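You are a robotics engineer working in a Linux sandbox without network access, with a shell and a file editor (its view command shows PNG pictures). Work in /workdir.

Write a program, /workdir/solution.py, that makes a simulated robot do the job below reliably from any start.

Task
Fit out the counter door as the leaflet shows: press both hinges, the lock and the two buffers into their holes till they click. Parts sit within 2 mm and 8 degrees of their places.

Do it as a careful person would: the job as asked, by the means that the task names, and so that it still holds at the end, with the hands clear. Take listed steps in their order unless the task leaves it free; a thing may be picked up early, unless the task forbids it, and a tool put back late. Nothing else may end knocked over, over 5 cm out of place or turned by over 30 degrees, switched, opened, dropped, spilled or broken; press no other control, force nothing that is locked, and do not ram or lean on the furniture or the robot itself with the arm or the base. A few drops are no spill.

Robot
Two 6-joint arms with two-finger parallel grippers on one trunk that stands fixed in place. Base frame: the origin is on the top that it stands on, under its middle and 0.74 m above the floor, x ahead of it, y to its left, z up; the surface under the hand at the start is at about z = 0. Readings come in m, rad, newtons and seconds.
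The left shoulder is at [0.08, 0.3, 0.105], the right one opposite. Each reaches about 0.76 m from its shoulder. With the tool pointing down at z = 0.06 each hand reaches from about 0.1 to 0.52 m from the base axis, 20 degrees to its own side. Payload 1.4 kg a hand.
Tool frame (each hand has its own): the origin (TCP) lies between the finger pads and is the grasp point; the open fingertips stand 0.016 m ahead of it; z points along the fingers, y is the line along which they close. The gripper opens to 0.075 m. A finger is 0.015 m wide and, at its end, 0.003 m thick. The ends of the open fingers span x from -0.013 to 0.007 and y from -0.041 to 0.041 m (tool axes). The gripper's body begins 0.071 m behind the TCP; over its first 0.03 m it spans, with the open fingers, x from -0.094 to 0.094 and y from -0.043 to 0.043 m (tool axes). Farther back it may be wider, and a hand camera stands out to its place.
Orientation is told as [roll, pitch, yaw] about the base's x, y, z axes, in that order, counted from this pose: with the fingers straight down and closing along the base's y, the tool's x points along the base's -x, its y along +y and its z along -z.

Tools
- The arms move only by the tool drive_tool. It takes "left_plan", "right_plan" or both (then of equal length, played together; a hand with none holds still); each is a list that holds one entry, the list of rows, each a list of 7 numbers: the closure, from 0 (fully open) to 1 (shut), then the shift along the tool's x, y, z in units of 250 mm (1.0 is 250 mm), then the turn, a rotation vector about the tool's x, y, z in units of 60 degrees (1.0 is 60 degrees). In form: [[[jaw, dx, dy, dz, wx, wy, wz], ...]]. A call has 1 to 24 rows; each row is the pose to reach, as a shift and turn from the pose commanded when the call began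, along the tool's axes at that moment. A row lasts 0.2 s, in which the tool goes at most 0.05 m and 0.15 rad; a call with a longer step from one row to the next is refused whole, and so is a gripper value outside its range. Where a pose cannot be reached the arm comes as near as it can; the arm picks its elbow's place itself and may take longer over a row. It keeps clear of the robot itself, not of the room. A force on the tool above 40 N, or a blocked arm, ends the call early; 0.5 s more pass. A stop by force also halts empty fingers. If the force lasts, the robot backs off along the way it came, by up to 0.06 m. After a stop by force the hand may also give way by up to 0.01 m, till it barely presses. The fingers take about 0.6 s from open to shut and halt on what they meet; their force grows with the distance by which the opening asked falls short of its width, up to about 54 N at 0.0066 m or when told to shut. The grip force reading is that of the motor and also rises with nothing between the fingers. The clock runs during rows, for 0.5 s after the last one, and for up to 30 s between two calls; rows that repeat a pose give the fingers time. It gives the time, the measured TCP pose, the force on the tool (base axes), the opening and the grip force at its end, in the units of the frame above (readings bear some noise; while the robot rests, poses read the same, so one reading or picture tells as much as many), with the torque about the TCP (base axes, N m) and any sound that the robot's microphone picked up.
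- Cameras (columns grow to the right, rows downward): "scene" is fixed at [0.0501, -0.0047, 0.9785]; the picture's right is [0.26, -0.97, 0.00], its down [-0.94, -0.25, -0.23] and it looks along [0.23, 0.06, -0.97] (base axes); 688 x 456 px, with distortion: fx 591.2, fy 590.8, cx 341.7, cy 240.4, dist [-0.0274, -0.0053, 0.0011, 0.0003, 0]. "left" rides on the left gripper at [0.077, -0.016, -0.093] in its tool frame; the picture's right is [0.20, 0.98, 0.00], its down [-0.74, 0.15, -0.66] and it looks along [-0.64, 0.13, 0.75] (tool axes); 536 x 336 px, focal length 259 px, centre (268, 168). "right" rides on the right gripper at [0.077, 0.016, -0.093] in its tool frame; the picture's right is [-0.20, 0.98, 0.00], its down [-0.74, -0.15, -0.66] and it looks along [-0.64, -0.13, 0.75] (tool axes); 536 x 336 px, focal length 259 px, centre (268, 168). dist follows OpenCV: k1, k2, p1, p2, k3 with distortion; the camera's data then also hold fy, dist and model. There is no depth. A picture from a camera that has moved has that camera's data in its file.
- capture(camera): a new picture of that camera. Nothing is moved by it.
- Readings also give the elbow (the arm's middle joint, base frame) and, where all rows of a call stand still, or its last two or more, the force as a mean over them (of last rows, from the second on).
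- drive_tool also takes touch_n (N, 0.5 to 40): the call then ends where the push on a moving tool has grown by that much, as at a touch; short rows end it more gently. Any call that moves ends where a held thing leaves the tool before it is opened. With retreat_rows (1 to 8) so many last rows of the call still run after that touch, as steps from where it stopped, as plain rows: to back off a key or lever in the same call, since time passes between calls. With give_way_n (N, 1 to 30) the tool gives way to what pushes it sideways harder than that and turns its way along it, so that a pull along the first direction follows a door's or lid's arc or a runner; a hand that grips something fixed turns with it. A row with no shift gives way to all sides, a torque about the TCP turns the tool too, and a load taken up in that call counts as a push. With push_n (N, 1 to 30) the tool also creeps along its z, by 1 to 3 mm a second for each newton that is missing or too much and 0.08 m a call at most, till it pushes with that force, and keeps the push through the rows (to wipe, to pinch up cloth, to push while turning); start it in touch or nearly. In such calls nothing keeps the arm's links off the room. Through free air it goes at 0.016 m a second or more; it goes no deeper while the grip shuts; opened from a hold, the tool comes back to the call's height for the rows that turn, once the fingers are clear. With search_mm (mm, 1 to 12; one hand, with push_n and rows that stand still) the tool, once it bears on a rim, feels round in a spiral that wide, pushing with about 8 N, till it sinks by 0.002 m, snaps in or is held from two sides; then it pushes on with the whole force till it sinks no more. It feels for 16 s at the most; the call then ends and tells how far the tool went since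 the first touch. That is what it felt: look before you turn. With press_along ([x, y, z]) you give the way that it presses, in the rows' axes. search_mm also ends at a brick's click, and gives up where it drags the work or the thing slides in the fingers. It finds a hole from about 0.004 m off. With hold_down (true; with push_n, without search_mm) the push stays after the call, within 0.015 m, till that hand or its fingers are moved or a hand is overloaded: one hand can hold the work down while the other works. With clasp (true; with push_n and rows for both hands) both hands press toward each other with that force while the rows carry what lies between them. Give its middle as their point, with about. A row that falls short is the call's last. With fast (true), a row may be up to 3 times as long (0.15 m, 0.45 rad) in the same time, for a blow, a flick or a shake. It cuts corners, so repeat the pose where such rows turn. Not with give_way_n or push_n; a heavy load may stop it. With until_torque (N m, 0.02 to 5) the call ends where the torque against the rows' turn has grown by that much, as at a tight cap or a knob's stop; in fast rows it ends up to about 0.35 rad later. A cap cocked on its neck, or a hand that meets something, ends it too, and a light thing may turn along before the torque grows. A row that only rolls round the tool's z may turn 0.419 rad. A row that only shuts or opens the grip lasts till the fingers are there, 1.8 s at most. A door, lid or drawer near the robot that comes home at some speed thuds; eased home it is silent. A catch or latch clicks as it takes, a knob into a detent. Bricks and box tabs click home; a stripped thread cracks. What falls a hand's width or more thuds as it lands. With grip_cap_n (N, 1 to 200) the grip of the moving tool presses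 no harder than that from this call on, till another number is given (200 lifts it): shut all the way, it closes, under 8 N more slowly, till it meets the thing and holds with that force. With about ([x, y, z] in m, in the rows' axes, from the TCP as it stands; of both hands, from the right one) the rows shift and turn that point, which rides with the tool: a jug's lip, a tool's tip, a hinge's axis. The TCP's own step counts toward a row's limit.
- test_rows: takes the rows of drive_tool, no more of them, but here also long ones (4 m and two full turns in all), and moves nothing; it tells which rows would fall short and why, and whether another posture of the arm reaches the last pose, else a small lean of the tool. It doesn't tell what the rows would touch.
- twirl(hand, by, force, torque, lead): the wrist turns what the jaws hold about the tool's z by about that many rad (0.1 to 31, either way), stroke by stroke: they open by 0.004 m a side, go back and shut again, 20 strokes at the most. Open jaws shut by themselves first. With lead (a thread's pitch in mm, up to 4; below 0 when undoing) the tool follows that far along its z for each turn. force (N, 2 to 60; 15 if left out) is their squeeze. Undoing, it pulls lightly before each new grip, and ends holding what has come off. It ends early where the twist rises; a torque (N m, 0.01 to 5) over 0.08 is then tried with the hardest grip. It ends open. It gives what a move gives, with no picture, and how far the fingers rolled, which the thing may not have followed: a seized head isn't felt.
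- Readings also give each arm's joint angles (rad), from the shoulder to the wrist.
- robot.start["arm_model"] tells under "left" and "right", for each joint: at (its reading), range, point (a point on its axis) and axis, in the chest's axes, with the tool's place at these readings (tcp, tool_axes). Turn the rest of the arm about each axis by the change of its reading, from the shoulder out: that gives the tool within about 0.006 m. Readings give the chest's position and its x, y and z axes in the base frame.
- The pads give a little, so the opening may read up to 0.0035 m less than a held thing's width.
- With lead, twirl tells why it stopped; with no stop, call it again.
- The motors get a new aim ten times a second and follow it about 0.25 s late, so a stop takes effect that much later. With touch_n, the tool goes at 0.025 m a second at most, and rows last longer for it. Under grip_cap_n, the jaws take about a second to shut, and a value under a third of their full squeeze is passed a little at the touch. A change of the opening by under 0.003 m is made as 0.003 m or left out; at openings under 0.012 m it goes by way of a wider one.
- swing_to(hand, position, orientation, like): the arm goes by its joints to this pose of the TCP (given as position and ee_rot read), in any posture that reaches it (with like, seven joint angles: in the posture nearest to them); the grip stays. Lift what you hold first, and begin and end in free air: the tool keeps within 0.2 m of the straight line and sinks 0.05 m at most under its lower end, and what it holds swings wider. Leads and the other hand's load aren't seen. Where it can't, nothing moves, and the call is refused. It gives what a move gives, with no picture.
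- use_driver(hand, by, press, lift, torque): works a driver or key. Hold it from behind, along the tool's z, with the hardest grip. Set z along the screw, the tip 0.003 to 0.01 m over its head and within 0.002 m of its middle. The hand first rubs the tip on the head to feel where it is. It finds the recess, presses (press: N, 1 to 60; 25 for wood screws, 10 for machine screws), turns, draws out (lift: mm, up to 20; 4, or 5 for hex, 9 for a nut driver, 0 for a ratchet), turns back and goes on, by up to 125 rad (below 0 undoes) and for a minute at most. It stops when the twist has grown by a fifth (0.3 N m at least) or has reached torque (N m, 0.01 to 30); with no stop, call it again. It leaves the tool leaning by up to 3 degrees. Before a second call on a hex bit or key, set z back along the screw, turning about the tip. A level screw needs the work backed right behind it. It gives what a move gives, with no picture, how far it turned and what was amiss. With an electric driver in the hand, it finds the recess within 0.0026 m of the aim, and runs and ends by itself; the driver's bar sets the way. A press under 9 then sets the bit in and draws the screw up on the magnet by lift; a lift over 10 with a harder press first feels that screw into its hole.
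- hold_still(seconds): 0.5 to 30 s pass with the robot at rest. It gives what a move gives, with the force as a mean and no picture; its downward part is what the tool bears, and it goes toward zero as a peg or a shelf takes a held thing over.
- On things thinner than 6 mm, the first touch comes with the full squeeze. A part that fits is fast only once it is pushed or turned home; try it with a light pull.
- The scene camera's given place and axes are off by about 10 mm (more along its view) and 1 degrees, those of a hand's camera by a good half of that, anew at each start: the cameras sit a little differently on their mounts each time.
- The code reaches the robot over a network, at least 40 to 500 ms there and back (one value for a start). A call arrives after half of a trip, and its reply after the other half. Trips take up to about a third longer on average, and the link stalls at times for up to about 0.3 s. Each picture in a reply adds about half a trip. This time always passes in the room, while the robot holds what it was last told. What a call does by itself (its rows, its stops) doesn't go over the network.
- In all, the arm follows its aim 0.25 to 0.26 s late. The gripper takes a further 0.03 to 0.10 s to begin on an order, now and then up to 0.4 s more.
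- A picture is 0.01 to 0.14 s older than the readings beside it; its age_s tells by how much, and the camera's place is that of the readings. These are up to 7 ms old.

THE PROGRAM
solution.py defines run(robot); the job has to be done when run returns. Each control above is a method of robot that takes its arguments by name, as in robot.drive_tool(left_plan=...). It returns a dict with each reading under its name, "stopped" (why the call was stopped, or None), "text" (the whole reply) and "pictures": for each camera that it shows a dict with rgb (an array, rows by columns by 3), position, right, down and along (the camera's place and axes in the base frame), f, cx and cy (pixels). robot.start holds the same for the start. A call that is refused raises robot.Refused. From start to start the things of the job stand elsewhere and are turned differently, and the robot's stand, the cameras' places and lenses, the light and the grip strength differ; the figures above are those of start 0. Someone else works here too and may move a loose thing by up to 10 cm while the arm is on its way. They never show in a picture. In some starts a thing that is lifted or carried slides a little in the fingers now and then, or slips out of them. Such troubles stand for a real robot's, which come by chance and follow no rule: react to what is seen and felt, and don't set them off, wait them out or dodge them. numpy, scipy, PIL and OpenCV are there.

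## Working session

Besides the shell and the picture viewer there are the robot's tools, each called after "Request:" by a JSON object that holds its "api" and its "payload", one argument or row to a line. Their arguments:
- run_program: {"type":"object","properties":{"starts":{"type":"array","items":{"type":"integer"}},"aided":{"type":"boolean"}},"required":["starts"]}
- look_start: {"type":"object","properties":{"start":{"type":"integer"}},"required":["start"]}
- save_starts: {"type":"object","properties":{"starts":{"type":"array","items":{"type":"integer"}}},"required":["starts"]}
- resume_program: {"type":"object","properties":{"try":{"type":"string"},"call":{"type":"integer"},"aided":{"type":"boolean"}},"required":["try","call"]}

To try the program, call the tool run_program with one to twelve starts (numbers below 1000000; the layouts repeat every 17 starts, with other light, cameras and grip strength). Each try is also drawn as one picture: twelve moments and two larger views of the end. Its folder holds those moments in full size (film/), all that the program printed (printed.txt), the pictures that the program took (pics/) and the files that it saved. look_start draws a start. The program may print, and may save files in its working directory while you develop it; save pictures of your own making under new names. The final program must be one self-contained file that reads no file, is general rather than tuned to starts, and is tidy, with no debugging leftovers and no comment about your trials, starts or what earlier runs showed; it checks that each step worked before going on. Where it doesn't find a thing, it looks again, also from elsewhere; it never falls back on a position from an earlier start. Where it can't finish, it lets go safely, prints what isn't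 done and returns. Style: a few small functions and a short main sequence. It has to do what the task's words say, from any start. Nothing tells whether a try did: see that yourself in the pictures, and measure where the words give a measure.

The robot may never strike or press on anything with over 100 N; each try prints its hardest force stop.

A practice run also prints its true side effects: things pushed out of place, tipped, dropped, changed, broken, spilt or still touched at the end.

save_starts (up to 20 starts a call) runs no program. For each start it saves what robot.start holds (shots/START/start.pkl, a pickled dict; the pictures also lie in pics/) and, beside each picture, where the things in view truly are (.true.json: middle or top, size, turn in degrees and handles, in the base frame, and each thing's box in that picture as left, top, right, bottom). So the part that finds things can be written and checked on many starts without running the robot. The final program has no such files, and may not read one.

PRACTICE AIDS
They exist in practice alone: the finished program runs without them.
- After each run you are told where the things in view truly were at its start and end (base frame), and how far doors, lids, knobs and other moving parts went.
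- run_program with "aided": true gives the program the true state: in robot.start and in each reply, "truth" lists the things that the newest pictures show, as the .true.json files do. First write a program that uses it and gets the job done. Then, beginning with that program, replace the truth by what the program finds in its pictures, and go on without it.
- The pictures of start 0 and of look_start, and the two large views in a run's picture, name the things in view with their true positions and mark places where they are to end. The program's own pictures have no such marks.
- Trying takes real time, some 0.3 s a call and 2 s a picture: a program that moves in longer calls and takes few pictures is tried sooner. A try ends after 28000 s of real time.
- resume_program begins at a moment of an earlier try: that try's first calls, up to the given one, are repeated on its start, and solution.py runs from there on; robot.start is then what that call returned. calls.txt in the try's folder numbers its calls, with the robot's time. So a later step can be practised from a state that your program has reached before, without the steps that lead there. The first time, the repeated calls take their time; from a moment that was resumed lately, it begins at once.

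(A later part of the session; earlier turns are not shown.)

```bash
cd /workdir; cat src/30_vision.py src/60_survey.py src/62_find.py src/65_survey.py
```

```text
# ---------------------------------------------------------------- fitting shapes to pictures

Edges = namedtuple("Edges", "at pixel normal tone length")
Matches = namedtuple("Matches", "at pixel normal weight")
BINS, CHANCE = 16, 0.3


class View:
    """A picture, the pose of its camera, and the solids that stood in the way of it."""

    def __init__(self, picture, camera, blockers):
        self.rgb, self.camera, self.blockers = picture["rgb"], camera, blockers
        self.focal = np.array([picture["f"], picture.get("fy", picture["f"])])
        self.middle = np.array([picture["cx"], picture["cy"]]) - 0.5
        if "dist" in picture:
            lens = np.c_[np.r_[np.diag(self.focal), [[0, 0]]], np.r_[self.middle, 1]]
            self.rgb = cv2.undistort(self.rgb, lens, np.array(picture["dist"], float))
        self.size = np.array(self.rgb.shape[1::-1])

    @property
    def eye(self):
        return self.camera[:3, 3]

    def project(self, points, camera=None):
        camera = self.camera if camera is None else camera
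        local = (points - camera[:3, 3]) @ camera[:3, :3]
        return local[..., :2] / np.maximum(local[..., 2:], 1e-3) * self.focal + self.middle

    def inside(self, pixels, border=0):
        return ((pixels >= border) & (pixels <= self.size - 1 - border)).all(-1)

    def sees(self, points, blockers=(), border=4):
        return self.inside(self.project(points), border) & ~crosses(self.blockers + list(blockers), points, self.eye)

    def edges(self, shape, T, blockers=()):
        """The shape's visible edge samples, as they would lie in the picture."""
        eye = carry(inv(T), self.eye)[0]
        shown = shape.visible(eye)
        shown = shown[self.sees(carry(T, shape.at[shown]), blockers)]
        at = shape.at[shown]
        pixel, ahead, outside = (self.project(carry(T, at + 1e-4 * v))
                                 for v in (0, shape.way[shown], shape.out[shown]))
        normal = unit(ahead - pixel)[:, ::-1] * [1, -1]
        normal *= np.where(((outside - pixel) * normal).sum(1) < 0, -1, 1)[:, None]
        length = norm(np.cross(shape.way[shown], unit(at - eye)), axis=1).astype("f4")
        return Edges(at, pixel, normal, shape.tones[shown], length)

    @lru_cache(maxsize=16)
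    def edge_maps(self, spread):
        """Per direction, how much each pixel is like an edge: first those that get darker, then any."""
        if spread:
            disc = cv2.getStructuringElement(cv2.MORPH_ELLIPSE, (2 * spread + 1,) * 2)
            return np.array([cv2.dilate(layer, disc) for layer in self.edge_maps(0)])
        image = cv2.GaussianBlur(self.rgb.astype("f4"), (0, 0), 0.8)
        scale = 8 * (cv2.GaussianBlur(image.mean(2), (0, 0), 1.5)[..., None] + 25)
        gx, gy = cv2.Sobel(image, -1, 1, 0) / scale, cv2.Sobel(image, -1, 0, 1) / scale
        xx, xy, yy, dx, dy = (g @ np.full(3, 1 / 3, "f4") for g in (gx * gx, gx * gy, gy * gy, gx, gy))
        darker, lighter, either = [], [], []
        for c, s in zip(*(f(np.arange(BINS // 2, dtype="f4") * 2 * np.pi / BINS) for f in (np.cos, np.sin))):
            power = np.maximum(c * c * xx + 2 * c * s * xy + s * s * yy, 0)
            like = (255 * power / (power + 0.04 ** 2) * (power / (xx + yy + 1e-9)) ** 3).astype("u1")
            falls = c * dx + s * dy < 0
            darker.append(like * falls), lighter.append(like * ~falls), either.append(like)
        return np.array(darker + lighter + either)

    def likeness(self, edges, T, shifts, spread):
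        """The summed edge likeness of the samples, for each of some shifts of their shape."""
        turn = np.arctan2(edges.normal[:, 1], edges.normal[:, 0]) + np.pi * (edges.tone < 0)
        way = np.rint(turn * BINS / (2 * np.pi)).astype(int) % BINS
        layer = np.where(edges.tone == 0, BINS + way % (BINS // 2), way)
        lens = np.c_[np.r_[np.diag(self.focal), [self.middle + 0.5]], Z]
        at, moves = (carry(inv(self.camera) @ T, edges.at) @ lens).T, (shifts @ self.camera[:3, :3] @ lens).T
        x, y, depth = moves.astype("f4")[:, :, None] + at.astype("f4")[:, None]
        width, height = self.size.tolist()
        index = (y / depth).astype("i4") * width + (x / depth).astype("i4") + (layer * width * height).astype("i4")
        return self.edge_maps(spread).take(index, mode="clip") @ edges.length / 255

    def match(self, edges, reach):
        """For each edge sample, the likeliest edge of the picture along its normal."""
        steps = span(reach + 1, 0.5)
        grid = (edges.pixel[:, None] + edges.normal[:, None] * steps[:, None]).astype("f4")
        along = edges.normal[:, None, ::-1].astype("f4") * np.float32([0.7, -0.7])
        image = self.rgb.astype("f4")
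        line = sum(cv2.remap(image, grid + k * along, None, cv2.INTER_CUBIC, borderMode=cv2.BORDER_REPLICATE)
                   for k in (-1, 0, 1)) / 3
        change, tone = line[:, 2:] - line[:, :-2], edges.tone[:, None]
        slope = np.where(tone == 0, norm(change, axis=2) / 3 ** 0.5, -tone * change.mean(2))
        before, here, after = slope[:, :-2], slope[:, 1:-1], slope[:, 2:]
        contrast = np.maximum(here, 0) / (line[:, 2:-2].mean(2) + 25)
        strength = contrast ** 2 / (contrast ** 2 + 0.08 ** 2) * (here >= before) * (here > after)
        pick = np.arange(len(grid)), (strength * np.exp(-(steps[2:-2] / reach) ** 2)).argmax(1)
        peak = np.clip(0.25 * (after - before) / np.maximum(2 * here - before - after, 1e-6), -0.25, 0.25)
        offset = steps[2:-2][pick[1]] + peak[pick]
        return Matches(edges.at, edges.pixel + edges.normal * offset[:, None], edges.normal, strength[pick])

    def misses(self, matches, T, camera=None):
        return ((self.project(carry(T, matches.at), camera) - matches.pixel) * matches.normal).sum(1)


def agreement(views, shape, T, blockers=(), play=0.0):
    """How well, from 0 to 1, the pictures show the shape at this pose, give or take some pixels; and on how many samples."""
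    total = count = 0
    for view in views:
        edges = view.edges(shape, T, blockers)
        if len(edges.at):
            matches = view.match(edges, 1.5 + play)
            miss = view.misses(matches, T) + lattice(span(play, 0.5), span(play, 0.5)) @ edges.normal.T
            total += (np.exp(-miss ** 2) @ (matches.weight * edges.length)).max()
            count += edges.length.sum()
    return total / (count + 8), count


def sweep(views, shape, poses, shifts, blockers=(), spread=1, keep=3):
    """Try each pose at each shift and give the few that match the pictures best."""
    found = []
    for T in poses:
        total = np.zeros(len(shifts))
        for view in views:
            edges = view.edges(shape, T, blockers)
            total += view.likeness(edges, T, shifts, spread) - CHANCE * edges.length.sum()
        found.append((total.max(), pose(at=shifts[total.argmax()]) @ T))
    return [T for _, T in sorted(found, key=lambda f: -f[0])[:keep]]


def pull(view, matches, T, frame, reach):
    """Weighted linear equations for the twist of T, in a frame's axes, that puts its edges on their matches."""
    miss = view.misses(matches, T)
    slope = np.stack([view.misses(matches, pose(at=1e-5 * axis) @ T) - miss for axis in frame[:3, :3].T], 1) / 1e-5
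    weight = np.sqrt(matches.weight) / (1 + (3 * miss / reach) ** 2) / reach
    return np.c_[np.cross(carry(inv(frame) @ T, matches.at), slope), slope, miss] * weight[:, None]


def refine(views, shape, T, doubt, blockers=(), frame=None, reaches=(3, 2, 1.5, 1.5), expected=None):
    """Pull a pose onto the pictures' edges; doubt is its spread (turn, shift) in a frame's axes."""
    frame = pose(at=carry(T, shape.centre)[0]) if frame is None else frame
    expected = T if expected is None else expected
    for reach in reaches:
        seen = [(view, view.edges(shape, T, blockers)) for view in views]
        seen = [(view, view.match(edges, reach)) for view, edges in seen if len(edges.at)]
        for _ in range(3):
            prior = np.c_[np.eye(6), untwist(inv(frame) @ T @ inv(expected) @ frame)] / doubt[:, None]
            rows = np.vstack([prior] + [pull(view, matches, T, frame, reach) for view, matches in seen])
            T = frame @ twist(np.linalg.lstsq(rows[:, :6], -rows[:, 6], rcond=None)[0]) @ inv(frame) @ T
    return T


def best_fit(views, shape, families, shifts, doubt, blockers, spread=1, frame=None):
    """The agreement and the pose of the best fit near any of some families of poses, at any of the shifts."""
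    reaches = (*range(2 * spread + 1, 2, -2), 2, 1.5, 1.5)
    fits = [refine(views, shape, T, doubt, blockers, frame, reaches)
            for poses in families for T in sweep(views, shape, poses, shifts, blockers, spread)]
    scores, counts = np.array([agreement(views, shape, T, blockers, 2.0 * (len(views) > 1)) for T in fits]).T
    best = ((scores - CHANCE) * counts).argmax()
    return scores[best], fits[best]


def spread_of(turn, shift):
    return np.r_[np.broadcast_to(turn, 3) * DEG, np.broadcast_to(shift, 3) * MM]


# ---------------------------------------------------------------- the survey: slabs, leaflet and the arms' own errors

Sighting = namedtuple("Sighting", "view slab relative firmness")
FLAT = spread_of([0.01, 0.01, 10], [30, 30, 0.01])


def spun(T, angles):
    """The pose turned about the upright through its origin."""
    return pose(about(Z, angles) @ T[:3, :3], T[:3, 3])


def flat_shifts(reach, step):
    return lattice(span(reach, step), span(reach, step), [0])


def register(view, slab, reach, flips=(0,)):
    """Where a slab seems to lie in one view whose camera is only roughly known, and how well it fits."""
    turns = lattice(np.array(flips), span(9 * DEG, 3 * DEG)).sum(1)
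    rough = sweep([view], slab.shape, spun(slab.pose, turns), flat_shifts(reach, 4 * MM), spread=4, keep=3)
    fits = [refine([view], slab.shape, T, spread_of(4, 20), reaches=(9, 6, 4, 3, 2, 1.5)) for T in rough]
    return max(((agreement([view], slab.shape, T)[0], T) for T in fits), key=lambda fit: fit[0])


def sighting(view, slab, T, blockers=()):
    """A slab's fitted pose as seen from the camera, with how firmly the picture fixes each part of it."""
    rows = pull(view, view.match(view.edges(slab.shape, T, blockers), 1.5), T, T, 1.5)[:, :6]
    return Sighting(view, slab, inv(view.camera) @ T, np.linalg.qr(rows, mode="r") * np.sqrt(200 / (len(rows) + 60)))


def adjust(bench, sightings):
    """Find the arms' errors and the slabs' places that best explain the sightings."""
    slabs, were = bench.slabs, np.array([slab.pose for slab in bench.slabs])
    groups = [(arm, [s for s in sightings if s.view.arm is arm]) for arm in bench.arms]
    groups = [(arm, *map(np.array, zip(*[(s.view.q, s.view.aim, s.relative, s.firmness, slabs.index(s.slab))
                                         for s in own]))) for arm, own in groups if own]

    def misses(x):
        out, places = [x], were @ twist(FLAT * np.pad(x[50:].reshape(-1, 3), ((0, 0), (2, 1))))
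        for arm, errors in zip(bench.arms, x[:50].reshape(2, 25)):
            arm.set_errors(errors)
        for slab, T in zip(slabs, places):
            slab.pose = T
        for arm, q, aim, relative, firmness, which in groups:
            miss = (firmness @ untwist(inv(arm.tool(q, aim) @ arm.mount @ relative) @ places[which])[..., None])[..., 0]
            size = norm(miss, axis=1, keepdims=True) / 3 + 1e-9
            out.append((miss * np.sqrt(np.log1p(size ** 2)) / size).ravel())
        return np.concatenate(out)

    x = np.r_[np.ravel([arm.errors for arm in bench.arms]), np.zeros(3 * len(slabs))]
    misses(least_squares(misses, x, max_nfev=25).x)
    for view in bench.views:
        view.camera = view.arm.tool(view.q, view.aim) @ view.arm.mount
# ---------------------------------------------------------------- finding things by their colours

CELL = 4 * MM
ROWS, COLUMNS = np.arange(-0.06, 0.76, CELL), span(0.6, CELL)
CELLS = lattice(ROWS, COLUMNS, [0])
TO_HUES = np.array([[1 / 3, 1, 1], [1 / 3, 0, -1], [1 / 3, -1, 0]])
HUES = {"table": [0, 0, 0], "door": [0.6, 0.32, 0.16], "board": [0.27, 0.74, 0.33], "paper": [0.55, 0.14, 0.08]}


def hues(view, points, blockers=()):
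    """Brightness, red over blue and red over green at some points, as logarithms; nan where they don't show."""
    out, shown = np.full((len(points), 3), np.nan), np.flatnonzero(view.inside(view.project(points), 4))
    shown = shown[view.sees(points[shown], blockers)]
    column, row = np.rint(view.project(points[shown])).astype(int).T
    out[shown] = np.log(cv2.GaussianBlur(view.rgb, (0, 0), 1)[row, column] + 8.0) @ TO_HUES
    return out


def table_hue(colours):
    """The table has the coolest colours near the robot."""
    sample = colours[np.isfinite(colours[:, 0]) & (np.abs(CELLS[:, :2] - [0.3, 0]) < [0.3, 0.5]).all(1)]
    return np.median(sample[sample[:, 1] <= np.percentile(sample[:, 1], 20)], 0) if len(sample) > 300 else np.nan


def material_maps(views):
    """For each material, how surely each cell of the bench shows it."""
    votes, count = np.zeros((len(CELLS), len(HUES))), np.full(len(CELLS), 0.3)
    for view in views:
        colours = hues(view, CELLS + 12 * MM * Z)
        colours -= table_hue(colours)
        seen = np.isfinite(colours[:, 0])
        like = np.exp(-(((colours[seen, None] - list(HUES.values())) / [0.35, 0.16, 0.1]) ** 2).sum(2))
        votes[seen] += like / (like.sum(1, keepdims=True) + 0.03)
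        count[seen] += 1
    maps = (votes + 0.06) / count[:, None]
    return dict(zip(HUES, maps.T.reshape(len(HUES), len(ROWS), -1).astype("f4")))


def ramp(value, low, high):
    return np.clip((value - low) / (high - low), 0, 1)


def part_maps(bench, views):
    """For steel, brass and black rubber, how much the views agree that there is some just above each cell."""
    slabs = [box for slab in bench.slabs for box in slab.boxes()]
    points = CELLS + np.outer(bench.ground(CELLS) + 6 * MM, Z)
    votes, count = np.zeros((len(CELLS), 3)), np.full(len(CELLS), 0.25)
    for view in views:
        colours = hues(view, points, slabs + bench.leaflet)
        colours -= table_hue(colours)
        seen = np.flatnonzero(np.isfinite(colours[:, 0]))
        (bright, warm, red), sight = colours[seen].T, points[seen] - view.eye
        on_wood = crosses(placed(np.eye(4), slabs, -3 * MM), points[seen], view.eye - sight / sight[:, 2:] * view.eye[2])
        steel = ramp(warm, 0.24, 0.12) * np.maximum(ramp(bright, 0.12, 0.35), on_wood * ramp(bright, -0.7, -0.3))
        weight = -unit(sight)[:, 2] / (1 + (norm(sight, axis=1) / 0.4) ** 4)
        votes[seen] += np.c_[steel, ramp(warm - 2.6 * red, 0.05, 0.25), ramp(bright, -0.35, -0.7)] * weight[:, None]
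        count[seen] += weight
    return (votes / count[:, None]).T.reshape(3, len(ROWS), -1)


def find_oblongs(inside, around, size, rim, yaws, count):
    """Poses of the oblongs that the one map fills best while the other map fills a rim (x, front, back) round them."""
    half = np.array(size) / 2
    reach = span(norm(half) + max(rim), CELL)
    scores = []
    for yaw in yaws:
        x, y, _ = (lattice(reach, reach, [0]) @ about(Z, yaw)).T.reshape(3, len(reach), -1)
        core = (np.abs(x) < half[0]) & (np.abs(y) < half[1])
        ring = (np.abs(x) < half[0] + rim[0]) & (y > -half[1] - rim[1]) & (y < half[1] + rim[2]) & ~core
        filled, rimmed = (cv2.filter2D(image, -1, mask / mask.sum(), borderType=cv2.BORDER_CONSTANT)
                          for image, mask in ((inside, core), (around, ring)))
        scores.append((filled * rimmed).ravel())
    best, turn, found = np.max(scores, 0), np.argmax(scores, 0), []
    for _ in range(count):
        cell = best.argmax()
        found.append((best[cell], pose(about(Z, yaws[turn[cell]]), CELLS[cell])))
        best = best * (norm(CELLS - CELLS[cell], axis=1) > min(size))
    return found


def leaflet_solid(foot, margin):
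    """The leaflet on its stand, from the middle of its lower edge."""
    side = ((-0.003, 0), (0.15, 0.265), (0.195, 0.265), (0.195, 0))
    return placed(foot, [hull(np.array([[x, y, z] for x in (-0.21, 0.21) for y, z in side]))], margin)


def find_leaflet(maps):
    score, T = find_oblongs(maps["paper"], maps["table"], (0.43, 0.04), (0.03, 0.02, 0),
                            span(80 * DEG, 2 * DEG) - 90 * DEG, 1)[0]
    return score, T @ pose(at=-0.02 * Y)
def workspace(arm):
    return lattice(np.arange(0.1, 0.5, 0.04), arm.side * np.arange(-0.08, 0.4, 0.04), [0.02])


def round_about(T, reach_x, reach_y):
    return carry(T, lattice(span(reach_x, reach_x / 5), span(reach_y, reach_y / 6), [0])) * [1, 1, 0] + 0.02 * Z


def find_door(bench):
    """Find the door by its colour, then fit it in views from all round, which calibrates the arms."""
    scene = bench.overview()
    for _ in range(3):
        for arm in bench.arms:
            bench.scan(arm, workspace(arm), 3, 0.3, 0.42)
        wood = material_maps([scene] + bench.views)["door"]
        score, T = find_oblongs(wood, 1 - wood, (0.32, 0.2), (0.02,) * 3, np.arange(0, 180, 4) * DEG, 1)[0]
        if score < 0.35:
            continue
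        bench.door = door = Thing("door", DOOR, raised(T, SLAB_TOP))
        views = []
        for arm in bench.arms[::-1]:
            bench.park(bench.other(arm))
            q = bench.outlooks(arm, door.pose[:3, 3], 0.22, 0.36, 45)
            views += [bench.look_from(arm, goal) for goal in varied(q, 6, arm.q, q * [1, 1, 1, 1, 1, 0.5])]
        fits = [(view, *register(view, door, 0.05, (0, np.pi))) for view in views]
        if sum(score * (T[:3, 0] @ door.pose[:3, 0]) for _, score, T in fits) < 0:
            door.pose = spun(door.pose, np.pi)
        seen = [sighting(view, door, T) for view, score, T in fits if score > 0.5 and T[:3, 0] @ door.pose[:3, 0] > 0]
        if all(sum(s.view.arm is arm for s in seen) >= 3 for arm in bench.arms):
            return adjust(bench, seen)
    raise Lost("the door was not found")


def find_boards(bench):
    """Find the leaflet and the parts boards, and look all round the boards."""
    maps = material_maps(bench.views)
    score, foot = find_leaflet(maps)
    if score > 0.35:
        bench.leaflet = leaflet_solid(foot, 0.012)
    rough = find_oblongs(maps["board"] ** 2, np.sqrt(maps["table"] + maps["door"]), (0.125, 0.18), (0.025,) * 3,
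                         np.arange(0, 180, 5) * DEG, 2)
    bench.boards = [Thing("board", BOARD, raised(T, SLAB_TOP)) for _, T in rough]
    for board in bench.boards:
        bench.scan(bench.nearest_arm(board.centre), round_about(board.pose, 0.13, 0.16), 4, 0.22, 0.33)
        board.pose = best_fit(bench.views, BOARD, [spun(board.pose, span(12 * DEG, 3 * DEG))],
                              flat_shifts(0.036, 3 * MM), FLAT, (), 4)[1]
    recalibrate(bench)
    bench.boards = [board for board in bench.boards if agreement(bench.views, BOARD, board.pose, play=2)[0] > 0.4]


def recalibrate(bench):
    for reaches in ((10, 6, 4, 2, 1.5), (4, 2, 1.5)):
        fits = [(view, slab, refine([view], slab.shape, slab.pose, spread_of(2, 8), reaches=reaches))
                for view, slab in product(bench.views, bench.slabs)]
        adjust(bench, [sighting(view, slab, T) for view, slab, T in fits
                       if (np.array(agreement([view], slab.shape, T)) > [0.5, 40]).all()])


def survey(bench):
    """Look the bench over from scratch; only the parts that are home in the door stay known."""
    bench.views, bench.boards, bench.headroom = [], [], KINDS[0].headroom
    bench.parts = [part for part in bench.parts if part.home]
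    for arm in bench.arms:
        arm.sync()
        arm.follow([np.r_[arm.q[0], -0.45, 1.15, 1.35, 0, 0]])
    bench.leaflet = [solid for bearing in span(60 * DEG, 20 * DEG)
                     for solid in leaflet_solid(pose(about(Z, bearing - 90 * DEG)) @ pose(at=0.39 * Y), 0)]
    for arm in bench.arms:
        bench.park(arm)
    find_door(bench)
    find_boards(bench)
    for part in bench.parts:
        part.pose = bench.door.pose @ part.spot
```

```bash
cd /workdir; cat src/70_plan.py src/75_parts.py
```

```text
# ---------------------------------------------------------------- choosing grips and resting places

Grip = namedtuple("Grip", "hold width cost seats")
HOVER, REGRIP, SPARES = 25 * MM, 6.0, np.array([14, 6]) * MM


def grips(point, width, headings, pad, tilts=span(135, 15), skews=(0,), cost=0.0):
    """Tool poses in a part's frame that put a spot (x, z) of the pads on a point of the part."""
    turns = [(about(Z, heading * DEG) @ DOWN @ about(Y, tilt * DEG) @ about(Z, skew * DEG), skew == 0)
             for heading, tilt, skew in product(headings, tilts, skews)]
    return [Grip(pose(turn, MM * (point - turn @ [pad[0], 0, pad[1]])), width * MM, cost, square)
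            for turn, square in turns]


def lying(shape, tilts):
    """Poses of a shape tilted about x and y, with its middle over the origin and its lowest point on z = 0."""
    T = pose(Rotation.from_euler("xy", tilts, degrees=True).as_matrix())
    T[:, :3, 3] = -carry(T, shape.centre)[:, 0]
    return raised(T, -carry(T, shape.corners)[..., 2].min(1))


class Kind:
    """A kind of part: its holes in the door, the ways it can be put down or lean, and where fingers fit on it."""

    def __init__(self, name, shape, holes, rests, leans, holds, presses, headroom, faintest, fair_fit, spins=1):
        self.name, self.shape, self.depth = name, shape, -shape.corners[:, 2].min()
        self.size = np.ptp(shape.corners, axis=0).max()
        self.spots = pose(at=level(np.array(holes), 0))
        self.spins = pose(about(Z, np.arange(spins) * 2 * np.pi / spins))
        self.rests, self.postures = lying(shape, rests), lying(shape, rests + leans)
        self.grips = Grip(*map(np.array, zip(*filter(self.leaves_free, holds))))
        self.presses = Grip(*map(np.array, zip(*presses)))
        self.headroom, self.faintest, self.fair_fit = headroom, faintest, fair_fit

    def leaves_free(self, grip):
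        fingers = finger_poses(grip.hold, grip.width + 3 * MM)
        hand = [s for finger, T in fingers for s in placed(T, finger.solids)] + placed(grip.hold, [PALM], 5 * MM)
        tips = np.vstack([carry(T, finger.skin) for finger, T in fingers])
        return min(distance(hand, self.shape.skin).min(), distance(self.shape.solids, tips).min()) > 0.5 * MM


TIPS, SQUARE = (-1, 13.3), (0, 90, 180, 270)
KINDS = [
    Kind("hinge", HINGE, CUPS, [(0, 0), (107, 0), (-92, 0)],
         [(x, 0) for x in (76, 91, 122, -76, -107)] + [(-92, y) for y in (-45, -30, -15, 15, 30, 45)],
         grips([0, 8.9, 42], 18, SQUARE, (-2, 2)) + grips([0, 8.9, 55], 18, SQUARE, (-2, 2), cost=0.3)
         + grips([0, 8.9, 48], 18, SQUARE, (0, 7), cost=1.0),
         grips([0, -7, 1.8], 34, (90, 270), TIPS, span(20, 10))
         + grips([0, 8.9, 66.9], 0, range(0, 360, 30), TIPS, span(20, 10), cost=3.0),
         headroom=0.1, faintest=0.12, fair_fit=0.45),
    Kind("lock", LOCK, [LOCK_HOLE], [(0, 0), (180, 0), (-90, 0)],
         [(x, 0) for x in (25, -25, 53, -50, -73, 90)] + [(0, y) for y in (25, -25, 50, -50, 73, -73, 90, -90)]
         + [(31, 27), (31, -27), (15, 45), (15, -45)],
         grips([0, 0, 7], 39.4, (90, 270), (-1, 8)) + grips([0, 0, 9], 39.4, (90, 270), (0, 8), cost=0.5)
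         + grips([0, -2, 7], 44, (0, 180), (-1, 8), cost=4.0),
         grips([0, 2, 13], 0, range(0, 360, 30), TIPS, span(20, 10)),
         headroom=0.04, faintest=0.2, fair_fit=0.4),
    Kind("buffer", BUFFER, BUFFER_HOLES, [(90, 0)], [(x, 0) for x in (40, 60, 110, 129, 150, 180)],
         grips([0, 0, 6], 15.8, (0,), (-1, 8), span(30, 15))
         + grips([0, 0, 6], 15.8, (0,), (1, 8.7), (35, 39, 45, 60))
         + grips([0, 0, 6], 15.8, (0,), (-2, 10), (-39, -45, -52, -60), cost=14.0)
         + grips([0, 0, 5], 15.8, (0,), (-2, 6.5), (-105, -90, -75, 75, 90, 105))
         + grips([0, 0, 1], 15.8, (0,), (-2, 10), (120, 128, 135))
         + grips([0, 0, 1], 15.8, (0,), (0.5, 9.3), (-135, -142))
         + grips([0, 0, 2], 22, (0,), (-1, 7), (-90, 90), (-60, -30, 30, 60, 90), cost=2.0),
         grips([0, 0, 11.3], 0, range(0, 360, 30), TIPS, span(20, 10)),
         headroom=0.005, faintest=0.25, fair_fit=0.58, spins=24)]


def strain(bench, arm, part, places, holds, openings):
    """What it costs the arm to hold the part, by place, spin, grip and each of the grip's openings."""
    places = places[:, None] @ part.kind.spins
    up = np.einsum("psi,gij->psgj", places[..., 2, :3], holds[:, :3, :3])
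    costs = np.full(up.shape[:3] + openings.shape[1:], np.inf)
    place, spin, grip = np.nonzero((np.abs(up[..., 1]) < 0.4) & (up[..., 2] < -0.4))
    tools = places[place, spin] @ holds[grip]
    q = arm.solve(tools)
    free = np.minimum(slack(q), slack(arm.solve(raised(tools, HOVER))) + 0.03)
    place, spin, grip, tools, q, free = (column[free > 0.06] for column in (place, spin, grip, tools, q, free))
    for k in range(openings.shape[1] if len(q) else 0):
        gap = bench.room(arm, q, bench.obstacles(part), openings[grip, k], False)
        cost = (1.5 * k + 2 * MM / np.maximum(gap, 2 * MM) + 0.1 / free + 0.1 * gravity(q)[:, 1]
                + 4 * (1 + tools[:, 2, 2]) + 20 * tools[:, 2, 1] ** 2)
        costs[place, spin, grip, k] = np.where(gap > 0.5 * MM, cost, np.inf)
    return costs


def fingertips_on(bench, part):
    """The arm, the tool's pose in the part's frame and the opening with which to press on the part."""
    holds, widths, extra, _ = part.kind.presses
    costs = np.array([strain(bench, arm, part, part.pose[None], holds, widths[:, None])[0, 0, :, 0] for arm in bench.arms])
    costs += extra + bench.dice.uniform(0, 1 + 2 * part.failures, costs.shape)
    if not np.isfinite(costs).any():
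        raise Trouble(f"no fingertip reaches the {part.name}")
    hand, k = np.unravel_index(costs.argmin(), costs.shape)
    return bench.arms[hand], holds[k], widths[k]


class Plan:
    """The cheapest way for a part to its seat, by way of resting places where one grip doesn't do."""

    def __init__(self, bench, part, spot):
        self.bench, self.part, self.seat, self.grips = bench, part, bench.door.pose @ spot, part.kind.grips
        holds, openings = self.grips.hold, self.grips.width[:, None] + SPARES
        self.rests = self.values = None
        self.picks = np.array([strain(bench, arm, part, part.pose[None], holds, openings)[0] for arm in bench.arms])
        self.picks += self.grips.cost[:, None] + bench.dice.uniform(0, part.failures, (2, 1, len(holds), 1))
        self.onward = np.array([self.seatings(arm, holds, openings[:, 1:]).min(0) for arm in bench.arms])
        self.onward[:, ~self.grips.seats] = np.inf
        if self.cost > 2 * REGRIP:
            self.add_rests()

    @property
    def totals(self):
        return self.picks + self.onward[:, None, :, None]

    @property
    def cost(self):
        return self.totals.min()

    def seatings(self, arm, holds, openings):
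        """Costs by spin and grip; a grip that only gets the part started in its hole costs more."""
        seats = raised(self.seat, np.array([0, self.part.kind.depth - 4 * MM]))
        costs = strain(self.bench, arm, self.part, seats, holds, openings)[..., 0]
        return 1.5 * np.minimum(costs[0], costs[1] + 1)

    def add_rests(self):
        bench, kind = self.bench, self.part.kind
        yaws = pose(about(Z, np.arange(18) * 20 * DEG), bench.clearings(self.part)[:, None] + MM * Z)
        self.rests = (yaws[:, :, None] @ kind.rests).reshape(-1, 4, 4)
        holding = np.array([strain(bench, arm, self.part, self.rests, self.grips.hold, self.grips.width[:, None] + SPARES[0])
                            for arm in bench.arms]).min((2, 4))
        for _ in range(3):
            self.values = (holding + self.grips.cost + self.onward[:, None]).min((0, 2)) + REGRIP
            self.onward = np.minimum(self.onward, (holding + self.values[:, None]).min(1))

    def first_grip(self):
        """The arm, the tool's pose in the part's frame and the opening to come with."""
        if not np.isfinite(self.cost):
            raise Trouble(f"no grip reaches the {self.part.name}")
        hand, spin, k, narrow = np.unravel_index(self.totals.argmin(), self.totals.shape)
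        self.hold, self.square = self.part.kind.spins[spin] @ self.grips.hold[k], self.grips.seats[k]
        return self.bench.arms[hand], self.hold, self.grips.width[k] + SPARES[narrow]

    def present_grip(self, arm):
        """The grip as planned, unless the part has slid or turned far in the fingers."""
        off = np.abs(untwist(self.hold @ self.part.in_hand)) > spread_of(8, 5)
        return (inv(self.part.in_hand) if off.any() else self.hold)[None], np.array([[arm.width + SPARES[1]]])

    def seat_for(self, arm):
        """The pose in which the arm can seat the part that it holds, or None."""
        costs = self.seatings(arm, *self.present_grip(arm))[:, 0]
        return self.seat @ self.part.kind.spins[costs.argmin()] if self.square and np.isfinite(costs).any() else None

    def rest_for(self, arm):
        """The pose in which the arm had best put down the part that it holds."""
        if self.rests is None:
            self.add_rests()
        costs = strain(self.bench, arm, self.part, self.rests, *self.present_grip(arm))[:, :, 0, 0] + self.values[:, None]
        if not np.isfinite(costs).any():
            raise Trouble(f"there is no good place for the {self.part.name}")
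        rest, spin = np.unravel_index(costs.argmin(), costs.shape)
        return self.rests[rest] @ self.part.kind.spins[spin]
# ---------------------------------------------------------------- finding the parts

FEET = [box([0, y - 0.11, -1], [0.12, y + 0.11, 1]) for y in (-0.3, 0.3)]


class Part(Thing):
    """A part, with its pose in the tool's frame as gripped and as last seen, and the spot of the door that it went to."""

    def __init__(self, kind):
        super().__init__(kind.name, kind.shape, None)
        self.kind, self.grasp, self.in_hand, self.spot = kind, None, None, None
        self.home, self.failures = False, 0


def peaks(bench, kind, views):
    """The likeliest places of a part, going by its colour."""
    evidence = part_maps(bench, views)[KINDS.index(kind)].astype("f4")
    fine, wide = (cv2.GaussianBlur(evidence, (0, 0), share * kind.size / CELL).ravel() for share in (0.2, 0.8))
    points = CELLS + np.outer(bench.ground(CELLS) + 3 * MM, Z)
    taken = MAST + FEET + bench.leaflet + [solid for part in bench.parts for solid in part.boxes(4 * MM)]
    evidence = (fine - wide) * (distance(taken, points) > 0)
    for part in bench.kin(kind):
        evidence *= norm(points[:, :2] - part.centre[:2], axis=1) > 0.5 * kind.size
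    found = []
    while len(found) < 4 and evidence.max() > kind.faintest:
        found.append(points[evidence.argmax()] + 7 * MM * Z)
        log("  peak", kind.name, found[-1], round(evidence.max(), 2))  #dev
        evidence *= norm(points - found[-1], axis=1) > 0.01 + 0.6 * kind.size
    return found


def recognise(bench, kind, views, near):
    """The agreement and the pose of the best fit of a kind of part near a point, however it lies there."""
    reach = 0.008 + 0.3 * kind.size
    around = near * [1, 1, 0] + flat_shifts(reach + 0.01, 5 * MM) + SLAB_TOP / 2 * Z
    postures = [raised(kind.postures, ground) for ground in np.unique(bench.ground(around))]
    holes = [solid for seat in bench.door.pose @ kind.spots for solid in placed(seat, [box([0, 0, -1], [0, 0, 0])], 5 * MM)]
    if distance(holes + [solid for board in bench.boards for solid in board.boxes()], around).min() < 0:
        postures.append(raised(lying(kind.shape, [(0, 0)]), SLAB_TOP - kind.depth + np.array([0, 3, 6]) * MM))
    yaws = pose(about(Z, np.arange(0, 2 * np.pi, min(0.009 / kind.size, 15 * DEG))), near * [1, 1, 0])
    score, T = best_fit(views, kind.shape, yaws @ np.concatenate(postures)[:, None], flat_shifts(reach, reach / 10),
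                        spread_of([4, 4, 8], [4, 4, 1]), bench.blockers(), 2)
    if T[2, 2] > np.cos(3.5 * DEG):
        T = refine(views, kind.shape, righted(T), spread_of([0.1, 0.1, 3], [3, 3, 1]), bench.blockers())
    return score, T


def close_views(bench, near, part):
    """Pictures of a point of a part from close by, and from three sides."""
    arm, q = bench.nearest_arm(near), np.zeros((0, 6))
    with suppress(Trouble):
        bench.park(bench.other(arm))
    for closest in (0.13, 0.17, 0.21, 0.25, 0.3):
        if len(q) < 30:
            q = np.vstack([q, bench.outlooks(arm, near, closest, closest + 0.04, 45, part)])
    eyes = (arm.tool(q, q) @ arm.mount)[:, :3, 3]
    return [bench.look_from(arm, goal) for goal in varied(q, 3, arm.q, unit(eyes - near))]


def inspect(bench, part, near, leniency=0.0):
    """Look closely at a place, and say whether the part is there."""
    views = close_views(bench, near, part)
    score, T = recognise(bench, part.kind, views, near)
    shown = [agreement([view], part.shape, T, bench.blockers(), 2) for view in views]
    known = any(norm(carry(T, part.shape.centre) - other.centre) < 0.3 * part.kind.size for other in bench.kin(part.kind))
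    log("  inspect", part.name, carry(T, part.shape.centre)[0], "tilt %.0f" % (np.arccos(T[2, 2]) / DEG), round(score, 2), np.array(shown).T.ravel(), fit=(views, part.shape, T, bench.blockers()))  #dev
    if known or score < part.kind.fair_fit - leniency or any(share < 0.2 and count > 30 for share, count in shown):
        return False
    part.pose = T
    bench.parts.append(part)
    return True


def search(bench, part, views, last=None):
    """Look for a part in the views at hand, then round its likeliest place, then farther and farther out."""
    rounds = [0.13], [0.22], [0.22, *bench.boards], bench.arms, bench.arms, []
    for areas, leniency in zip(rounds, np.linspace(0, 0.1, len(rounds))):
        for near in peaks(bench, part.kind, views):
            if inspect(bench, part, near, leniency):
                return
            last = near if last is None else last
        first = len(bench.views)
        for area in areas:
            if isinstance(area, Arm):
                bench.scan(area, workspace(area), 8, 0.24, 0.36)
            elif isinstance(area, Thing):
                bench.scan(bench.nearest_arm(area.centre), round_about(area.pose, 0.15, 0.18), 5, 0.22, 0.33)
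            elif last is not None:
                bench.scan(bench.nearest_arm(last), round_about(pose(at=last), area, area), 4, 0.22, 0.33)
        views = bench.views[first:]
    raise Lost(f"a {part.name} was not found")


def find_parts(bench):
    """Find the tallest parts first, so that the hands may come lower for the others."""
    views = list(bench.views)
    for kind in KINDS:
        bench.headroom = kind.headroom
        while len(bench.kin(kind)) < len(kind.spots):
            search(bench, Part(kind), views)
    bench.headroom = 0.0


def find_again(bench, part):
    """Find a part that has been let go of, or that is not where it was."""
    last = part.centre * [1, 1, 0]
    last[2] = bench.ground(last[None])[0] + 0.01
    bench.parts.remove(part)
    bench.headroom = part.kind.headroom
    if not inspect(bench, part, last):
        search(bench, part, [], last)
    bench.headroom = 0.0
```

```bash
cd /workdir; cat src/80_handle.py src/90_main.py dev/wrap.py dev/e11.py
```

```text
# ---------------------------------------------------------------- taking, placing and pressing

SIGHT = pose(about(Y, -40 * DEG))


def go_above(bench, arm, tool, height):
    """Travel to over a tool pose, as near to this height as the arm allows."""
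    q = arm.solve(raised(tool, np.linspace(height, 0, 12)))
    if not (slack(q) > -0.08).any():
        raise Trouble("a pose was out of reach")
    bench.park(bench.other(arm))
    bench.travel(arm, np.clip(q[np.argmax(slack(q) > -0.08)], LOW + 0.02, HIGH - 0.02))


def rise(arm, height):
    arm.slide(raised(arm.tool(), height), step=0.005)


def descend(arm, tool):
    """Come down to a pose, ready to stop at a touch; the joints' friction may pass for one."""
    for _ in range(2):
        if not arm.slide(tool, step=0.005, touch_n=8) or (arm.tool() - tool)[2, 3] < 6 * MM:
            return
    raise Trouble("the fingers met something")


def clearance(part, tool):
    """How far a tool has to rise for its fingertips to clear the part's top."""
    return carry(part.pose, part.shape.corners)[:, 2].max() - carry(tool, FINGERS[1].skin)[:, 2].min()


def push(arm, force, aims, **options):
    """Press straight down with a force, while going through some joint aims."""
    here, below = arm.plain(arm.solve(raised(arm.tool(), np.array([0, -5 * MM]))))
    down = np.nan_to_num(unit((inv(here) @ below)[:3, 3])) - 0.01 * arm.tool()[2, :3]
    arm.play(aims, push_n=force, press_along=down.tolist(), **options)


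def see_part(bench, part, view):
    """Fit a part that should lie about where it was found."""
    blockers = bench.blockers(part)
    if agreement([view], part.shape, part.pose, blockers)[1] > 25:
        shifts = lattice(span(5 * MM, MM), span(5 * MM, MM), [0]) @ view.camera[:3, :3].T
        score, T = best_fit([view], part.shape, [part.pose[None]], shifts, spread_of([0.2, 0.2, 1.5], [1, 1, 0.2]), blockers)
        log("  see part %.2f" % score, (T - part.pose)[:3, 3] / MM, fit=([view], part.shape, T, blockers))  #dev
        if score < 0.35:
            raise Trouble(f"the {part.name} is not where it was")
        part.pose = T


def see_in_hand(bench, arm, view):
    """Fit the held part: as it was gripped, unless it clearly has sunk between the pads or shifted some other way."""
    part, tool, blockers = arm.load, arm.tool(), bench.blockers(arm.load)
    if not arm.holds:
        raise Trouble(f"the {part.name} slipped out")
    sight, gripped = tool @ SIGHT, (tool @ part.grasp)[None]
    fits = [best_fit([view], part.shape, [gripped], shifts, spread_of(0.2, [1, 0.5, 0.15]), blockers, frame=sight)
            for shifts in (np.outer(span(1.5 * MM, 0.5 * MM), sight[:3, 0]), np.outer(np.arange(2.5, 14, 0.5) * MM, -Z))]
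    turned = tool @ pose(about(Y, span(45 * DEG, 3 * DEG))) @ part.grasp
    slides = lattice(span(14 * MM, MM), [0], span(14 * MM, MM)) @ tool[:3, :3].T
    fits.append(best_fit([view], part.shape, [turned], slides, spread_of([0.5, 2, 0.5], [2, 0.5, 2]), blockers, frame=tool))
    best = np.argmax([max(score, 0.22) - doubt for (score, _), doubt in zip(fits, (0, 0.08, 0.22))])
    part.pose = fits[best][1]
    log("  in hand", best, np.array([s for s, _ in fits]), untwist(inv(tool) @ part.pose @ inv(part.grasp)) / spread_of(1, 1), arm.width, fit=([view], part.shape, part.pose, blockers))  #dev
    part.in_hand = inv(tool) @ part.pose
    if best:
        part.grasp = part.in_hand


def see_hole(bench, view, spot):
    """The pose of a hole of the door as this view has it, which takes up what is left of the arm's errors."""
    blockers, hole = [solid for part in bench.parts for solid in part.solids(MM)], bench.door.pose @ spot
    T = refine([view], DOOR, bench.door.pose, spread_of([0.2, 0.2, 2], [4, 4, 0.7]), blockers, pose(at=hole[:3, 3]),
               (10, 7, 5, 3, 2, 1.5))
    score, count = agreement([view], DOOR, T, blockers)
    log("  door %.2f %d" % (score, count), (T @ spot - hole)[:3, 3] / MM, fit=([view], DOOR, T, blockers))  #dev
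    if score < 0.35 and count > 30:
        raise Lost("the door is not where it was")
    return T @ spot


def pick(bench, plan):
    """Take a part and lift it clear; gives the arm that holds it."""
    part, (arm, hold, opening) = plan.part, plan.first_grip()
    log("pick", part.name, arm.hand, "cost %.1f" % plan.cost, "tilts %.0f %.0f" % tuple(np.arccos(-T[2, 2]) / DEG * np.sign(T[2, 0]) for T in (part.pose @ hold, hold)), "%.3f" % opening)  #dev
    arm.set_jaws(opening)
    go_above(bench, arm, part.pose @ hold, clearance(part, part.pose @ hold) + 12 * MM)
    see_part(bench, part, bench.snap(arm))
    tool = part.pose @ hold
    descend(arm, tool)
    arm.settle(tool, 1.1 * MM)
    log("  there", untwist(inv(tool) @ arm.tool()) / spread_of(1, 1), arm.reply[arm.hand + "_ft_force"])  #dev
    if norm((arm.tool() - tool)[:3, 3]) > 4 * MM:
        raise Trouble(f"the fingers did not get round the {part.name}")
    arm.set_jaws(0)
    if not arm.holds:
        raise Trouble(f"the fingers missed the {part.name}")
    part.grasp = part.in_hand = inv(arm.tool()) @ part.pose
    part.grasp[1, 3], arm.load = inv(hold)[1, 3], part
    arm.sync()
    rise(arm, 0.032)
    see_in_hand(bench, arm, bench.snap(arm))
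    return arm


def let_go(arm):
    """Open the fingers and lift them clear of the part."""
    part, arm.load = arm.load, None
    arm.set_jaws(arm.width + 0.01)
    rise(arm, np.clip(clearance(part, arm.tool()), 0, 0.06) + 0.02)


def set_down(bench, arm):
    """Lower the held part on to what is under it, and let go."""
    part = arm.load
    if arm.holds:
        corners = carry(arm.tool() @ part.in_hand, part.shape.corners)
        arm.slide(raised(arm.tool(), min((bench.ground(corners) - corners[:, 2]).max() - MM, 0)), step=0.005, touch_n=5)
    part.pose = arm.tool() @ part.in_hand
    let_go(arm)


def lay(bench, arm, rest):
    """Put the held part down where it can be gripped better."""
    log("  lay", rest[:3, 3], "tilt %.0f" % (np.arccos(rest[2, 2]) / DEG))  #dev
    go_above(bench, arm, rest @ inv(arm.load.in_hand), 0.02)
    see_in_hand(bench, arm, bench.snap(arm))
    set_down(bench, arm)


def look_at_fit(bench, arm, spot):
    """The pose of the hole under the held part, from a picture that shows both."""
    view = bench.snap(arm)
    see_in_hand(bench, arm, view)
    hole = see_hole(bench, view, spot)
    log("  fit", untwist(inv(hole) @ arm.load.pose) / spread_of(1, 1))  #dev
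    return hole


def is_started(arm, hole):
    """Whether the held part is more than half way into its hole."""
    return (arm.tool() @ arm.load.in_hand - hole)[2, 3] < 0.62 * arm.load.kind.depth


def feel_in(arm, hole):
    """Lower the held part into its hole, feeling round for it and twisting where it lands on the rim."""
    part = arm.load
    push(arm, 5, [arm.aim] * 8)
    log("  light", untwist(inv(hole) @ arm.tool() @ part.in_hand) / spread_of(1, 1), said(arm))  #dev
    if not is_started(arm, hole):
        push(arm, 10, [arm.aim] * 4, search_mm=4)
        log("  search", untwist(inv(hole) @ arm.tool() @ part.in_hand) / spread_of(1, 1), said(arm))  #dev
    if not is_started(arm, hole) and len(part.kind.spins) == 1:
        twists = spun(arm.tool() @ part.in_hand, 5 * DEG * np.sin(np.arange(1, 21) * np.pi / 10))
        q = arm.solve(twists @ inv(part.in_hand))
        push(arm, 8, arm.paced(q[slack(q) > 0], 0.01) + [arm.aim])
        log("  twist", untwist(inv(hole) @ arm.tool() @ part.in_hand) / spread_of(1, 1), said(arm))  #dev


def insert(bench, arm, seat):
    """Put the held part into its hole, and push it home if the fingers leave room; says whether it went in."""
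    part, depth, spot, clicks = arm.load, arm.load.kind.depth, inv(bench.door.pose) @ seat, arm.clicks
    go_above(bench, arm, seat @ inv(part.in_hand), depth + 0.018)
    for aside in np.array([0, 0, 3, -3]) * MM:
        for height in (7 * MM, 3 * MM):
            hole = look_at_fit(bench, arm, spot)
            hover = pose(at=aside * (arm.tool() @ SIGHT)[:3, 2] * [1, 1, 0] + (depth + height) * Z) @ hole
            arm.settle(hover @ inv(part.in_hand))
        feel_in(arm, hole)
        if arm.clicks > clicks or is_started(arm, look_at_fit(bench, arm, spot)):
            if carry(inv(part.in_hand), FINGERS[1].skin)[:, 2].min() > 0:
                push(arm, 30, [arm.aim] * 16)
                log("  firm", untwist(inv(hole) @ arm.tool() @ part.in_hand) / spread_of(1, 1), said(arm))  #dev
            part.pose, part.spot = seat, spot
            let_go(arm)
            return True
        rise(arm, 8 * MM)
    rise(arm, 0.02)
    return False


def press(bench, part):
    """Press a part that stands in its hole with the fingertips."""
    proud = max((part.pose - bench.door.pose)[2, 3], 2 * MM)
    part.pose = raised(bench.door.pose @ part.spot, proud)
    arm, hold, opening = fingertips_on(bench, part)
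    arm.set_jaws(opening)
    go_above(bench, arm, part.pose @ hold, max(clearance(part, part.pose @ hold), 0) + 0.016)
    tool = raised(see_hole(bench, bench.snap(arm), part.spot), proud) @ hold
    descend(arm, raised(tool, 4 * MM))
    arm.settle(raised(tool, 4 * MM), 1.2 * MM)
    push(arm, 30, [arm.aim] * 20)
    log("  press", arm.hand, opening, "tilt %.0f" % (np.arccos(-hold[2, 2]) / DEG), untwist(inv(tool) @ arm.tool()) / spread_of(1, 1), said(arm))  #dev
    rise(arm, clearance(part, arm.tool()) + 0.025)
# ---------------------------------------------------------------- the job

def spot_of(bench, part):
    """The spot of the door in whose hole the part stands, pressed home or not; else None."""
    for spot in part.kind.spots:
        off = inv(bench.door.pose @ spot) @ part.pose
        if (norm(off[:2, 3]) < 6 * MM and off[2, 3] < 0.7 * part.kind.depth and off[2, 2] > np.cos(20 * DEG)
                and (len(part.kind.spins) > 1 or off[0, 0] > np.cos(15 * DEG))):
            return spot
    return None


def next_plan(bench, kind):
    """The cheapest first step of the cheapest way to share out the loose parts among the free holes."""
    taken = [part.spot[:3, 3] for part in bench.kin(kind) if part.spot is not None]
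    free = [spot for spot in kind.spots if all(norm(spot[:3, 3] - place) > 0.01 for place in taken)]
    plans = [[Plan(bench, part, spot) for spot in free] for part in bench.kin(kind) if part.spot is None]
    shares = [[row[k] for row, k in zip(plans, order)] for order in permutations(range(len(free)), len(plans))]
    return min(min(shares, key=lambda share: sum(min(plan.cost, 99) for plan in share)), key=lambda plan: plan.cost)


def bring(bench, plan):
    """Take a part and put it into its hole, or else down where it can be gripped better."""
    arm = pick(bench, plan)
    seat = plan.seat_for(arm)
    if seat is None or not insert(bench, arm, seat):
        lay(bench, arm, plan.rest_for(arm))


def check(bench, part, clicked):
    """A part is home when it has clicked and the pictures show it in its place."""
    if clicked and part.spot is not None:
        part.pose = bench.door.pose @ part.spot
        views = close_views(bench, part.centre, part)
        part.home = agreement(views, part.shape, part.pose, bench.blockers(part), 2.5)[0] > 0.35
        log("  home?", part.home, agreement(views, part.shape, part.pose, bench.blockers(part), 2.5), fit=(views, part.shape, part.pose, bench.blockers(part)))  #dev
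    if not part.home:
        find_again(bench, part)
        part.spot = spot_of(bench, part)
        part.home = clicked and part.spot is not None


def back_off(bench):
    """Put down what the hands hold, and lift them clear."""
    for arm in bench.arms:
        if arm.load:
            set_down(bench, arm)
        elif arm.tool()[2, 3] < 0.12:
            arm.set_jaws(max(arm.opening, 0.03))
            rise(arm, 0.05)


def fit(bench, kind):
    """Fit all parts of a kind, step by step from wherever a part has got to."""
    for part in bench.kin(kind):
        part.spot = spot_of(bench, part)
    steps = 4 + 5 * len(kind.spots)
    while not all(part.home for part in bench.kin(kind)):
        steps -= 1
        if steps < 0:
            raise Lost(f"a {kind.name} would not go home")
        standing = [part for part in bench.kin(kind) if part.spot is not None and not part.home]
        plan = None if standing else next_plan(bench, kind)
        part, clicks = plan.part if plan else standing[0], bench.clicks
        try:
            bring(bench, plan) if plan else press(bench, part)
        except Trouble as trouble:
            print(f"Trying again: {trouble}")
            part.failures += 1
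            back_off(bench)
        check(bench, part, bench.clicks > clicks)


def withdraw(bench):
    back_off(bench)
    for arm in bench.arms:
        with suppress(Trouble):
            bench.park(arm)


def run(robot):
    bench = Bench(robot)
    for _ in range(4):
        try:
            survey(bench)
            find_parts(bench)
            for kind in KINDS:
                fit(bench, kind)
            break
        except (Lost, Trouble) as trouble:
            print(f"Looking afresh: {trouble}")
        finally:
            withdraw(bench)
    for kind in KINDS:
        missing = len(kind.spots) - sum(part.home for part in bench.kin(kind))
        if missing:
            print(f"Not done: {missing} {kind.name}(s) not pressed home")
# ======== dev wrapper
import pickle, sys, time, traceback
NOTES, CALLS, LINES, BENCH, LIMIT = [], [], [], [], 1000
def note(**kw): NOTES.append(dict(kw, call=len(CALLS)))
def said(arm):
    r = [c[2] for c in CALLS if c[0] == 'drive_tool'][-1]
    return 'F%s ' % r[arm.hand + '_ft_force'] + ' | '.join(l[:150] for l in r['text'].split('\n') if not l.startswith(('left', 'right', 'chest', 'clock')))
def _fmt(x):
    if isinstance(x, np.ndarray) and x.size: return str(x.round(3) if np.abs(x).max() < 0.9 else x.round(1))
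    return str(x)
def log(*a, fit=None):
    s = '%d t%.0f ' % (len(CALLS), TAP.clock) + ' '.join(map(_fmt, a))
    LINES.append(s)
    if fit:
        views, shape, T, blockers = fit
        note(text=s, marks=[(v.n, v.edges(shape, T, blockers).pixel, v.project(carry(T, shape.centre))[0]) for v in views])
_snap = Bench.snap
def snap(self, arm):
    v = _snap(self, arm); v.n = len(CALLS) - 1; BENCH[:] = [self]
    return v
Bench.snap = snap
_print = print
def print(*a): log(*a); _print(*a)
def save_bench(bench, name='bench.pkl'):
    d = dict(views=[dict(v.__dict__, arm=v.arm.hand, rgb=None) for v in bench.views], door=bench.door.pose, boards=[b.pose for b in bench.boards], leaflet=bench.leaflet,
             arms=[{k: v for k, v in a.__dict__.items() if k not in ('robot', 'load', 'reply')} for a in bench.arms], parts=[(p.name, p.pose, p.home, p.spot) for p in bench.parts])
    pickle.dump(d, open(name, 'wb'))
_next_plan = next_plan
def next_plan(bench, kind):
    save_bench(bench, 'bench%d.pkl' % len(CALLS)); log('plan', kind.name)
    return _next_plan(bench, kind)
class Tap:
    def __init__(s, robot): s.r = robot; s.start = robot.start; s.Refused = robot.Refused; s.clock = 0
    def __getattr__(s, name):
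        def call(**kw):
            if len(CALLS) > LIMIT: raise SystemError('call limit')
            try: out = getattr(s.r, name)(**kw)
            except s.r.Refused as e:
                CALLS.append((name, kw, {'refused': str(e)})); print('REFUSED', name, str(e)[:200]); raise
            keep = dict(out)
            keep['pictures'] = {k: dict(p, rgb=cv2.imencode('.png', p['rgb'])[1]) for k, p in (out.get('pictures') or {}).items()}
            CALLS.append((name, kw, keep)); s.clock = out.get('clock', s.clock)
            if out.get('stopped') or out.get('heard'): log('    !', out.get('stopped') or '', out.get('heard') or '')
            return out
        return call
_run = run
def run(robot):
    global TAP
    np.set_printoptions(precision=3, suppress=True, linewidth=200)
    t = time.process_time(); TAP = tap = Tap(robot)
    try: _run(tap)
    except Exception: print(str(sys.exc_info()[1]) if sys.exc_info()[0] is SystemError else traceback.format_exc()[-1000:])
    finally:
        pickle.dump(dict(start=robot.start, calls=CALLS, notes=NOTES), open('log.pkl', 'wb'))
        print('cpu %.0f s, pictures %d' % (time.process_time() - t, sum(c[0] == 'capture' for c in CALLS)))
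        open('log.txt', 'w').write('\n'.join(LINES) + '\n')
# ---- experiment: ways of lowering a buffer
_fit = fit
def fit(bench, kind):
    if kind.name == 'buffer': _fit(bench, kind)
def shaken(arm, T, size):
    q = arm.solve(T); path = np.linspace(arm.q, q, 20) - DROOP
    shakes = np.repeat(size * (-1.0) ** np.arange(10), 2)[:, None] * [1, 1, -1, 1, -1, 1]
    arm.play(list(path + shakes * friction(q)) + [q - DROOP] * 2)
DONE = []
def insert(bench, arm, seat):
    part, depth, spot = arm.load, arm.load.kind.depth, inv(bench.door.pose) @ seat
    go_above(bench, arm, seat @ inv(part.in_hand), depth + 0.018)
    hole = look_at_fit(bench, arm, spot)
    arm.settle(raised(hole, depth + 7 * MM) @ inv(part.in_hand))
    for k, off in enumerate(np.repeat([[0, 0], [1, 0], [-1, 0], [0, 1], [0, -1], [2, 0], [-2, 0]], 3, 0)):
        if k % 3 == 0: hole = look_at_fit(bench, arm, spot)
        out = unit((arm.tool()[:3, :3] @ -WRIST_IN_TOOL) * [1, 1, 0]); B = np.array([out, np.cross(Z, out), Z])
        aim = pose(at=off @ B[:2] * MM) @ hole
        where = lambda: B @ (arm.tool() @ part.in_hand - hole)[:3, 3] / MM
        arm.settle(raised(aim, depth + 2.5 * MM) @ inv(part.in_hand), 0.7 * MM); a = where()
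        goal = raised(aim, depth - 7 * MM) @ inv(part.in_hand)
        arm.slide(goal, step=0.002) if k % 3 == 0 else shaken(arm, goal, (1.0, 1.35)[k % 3 - 1])
        log('HOP', k % 3, off, a.round(1), where().round(1), arm.reply[arm.hand + '_ft_force'], arm.width)
        arm.slide(raised(hole, depth + 6 * MM) @ inv(part.in_hand), step=0.003)
        if not arm.holds: break
    raise SystemError('end of experiment')
```

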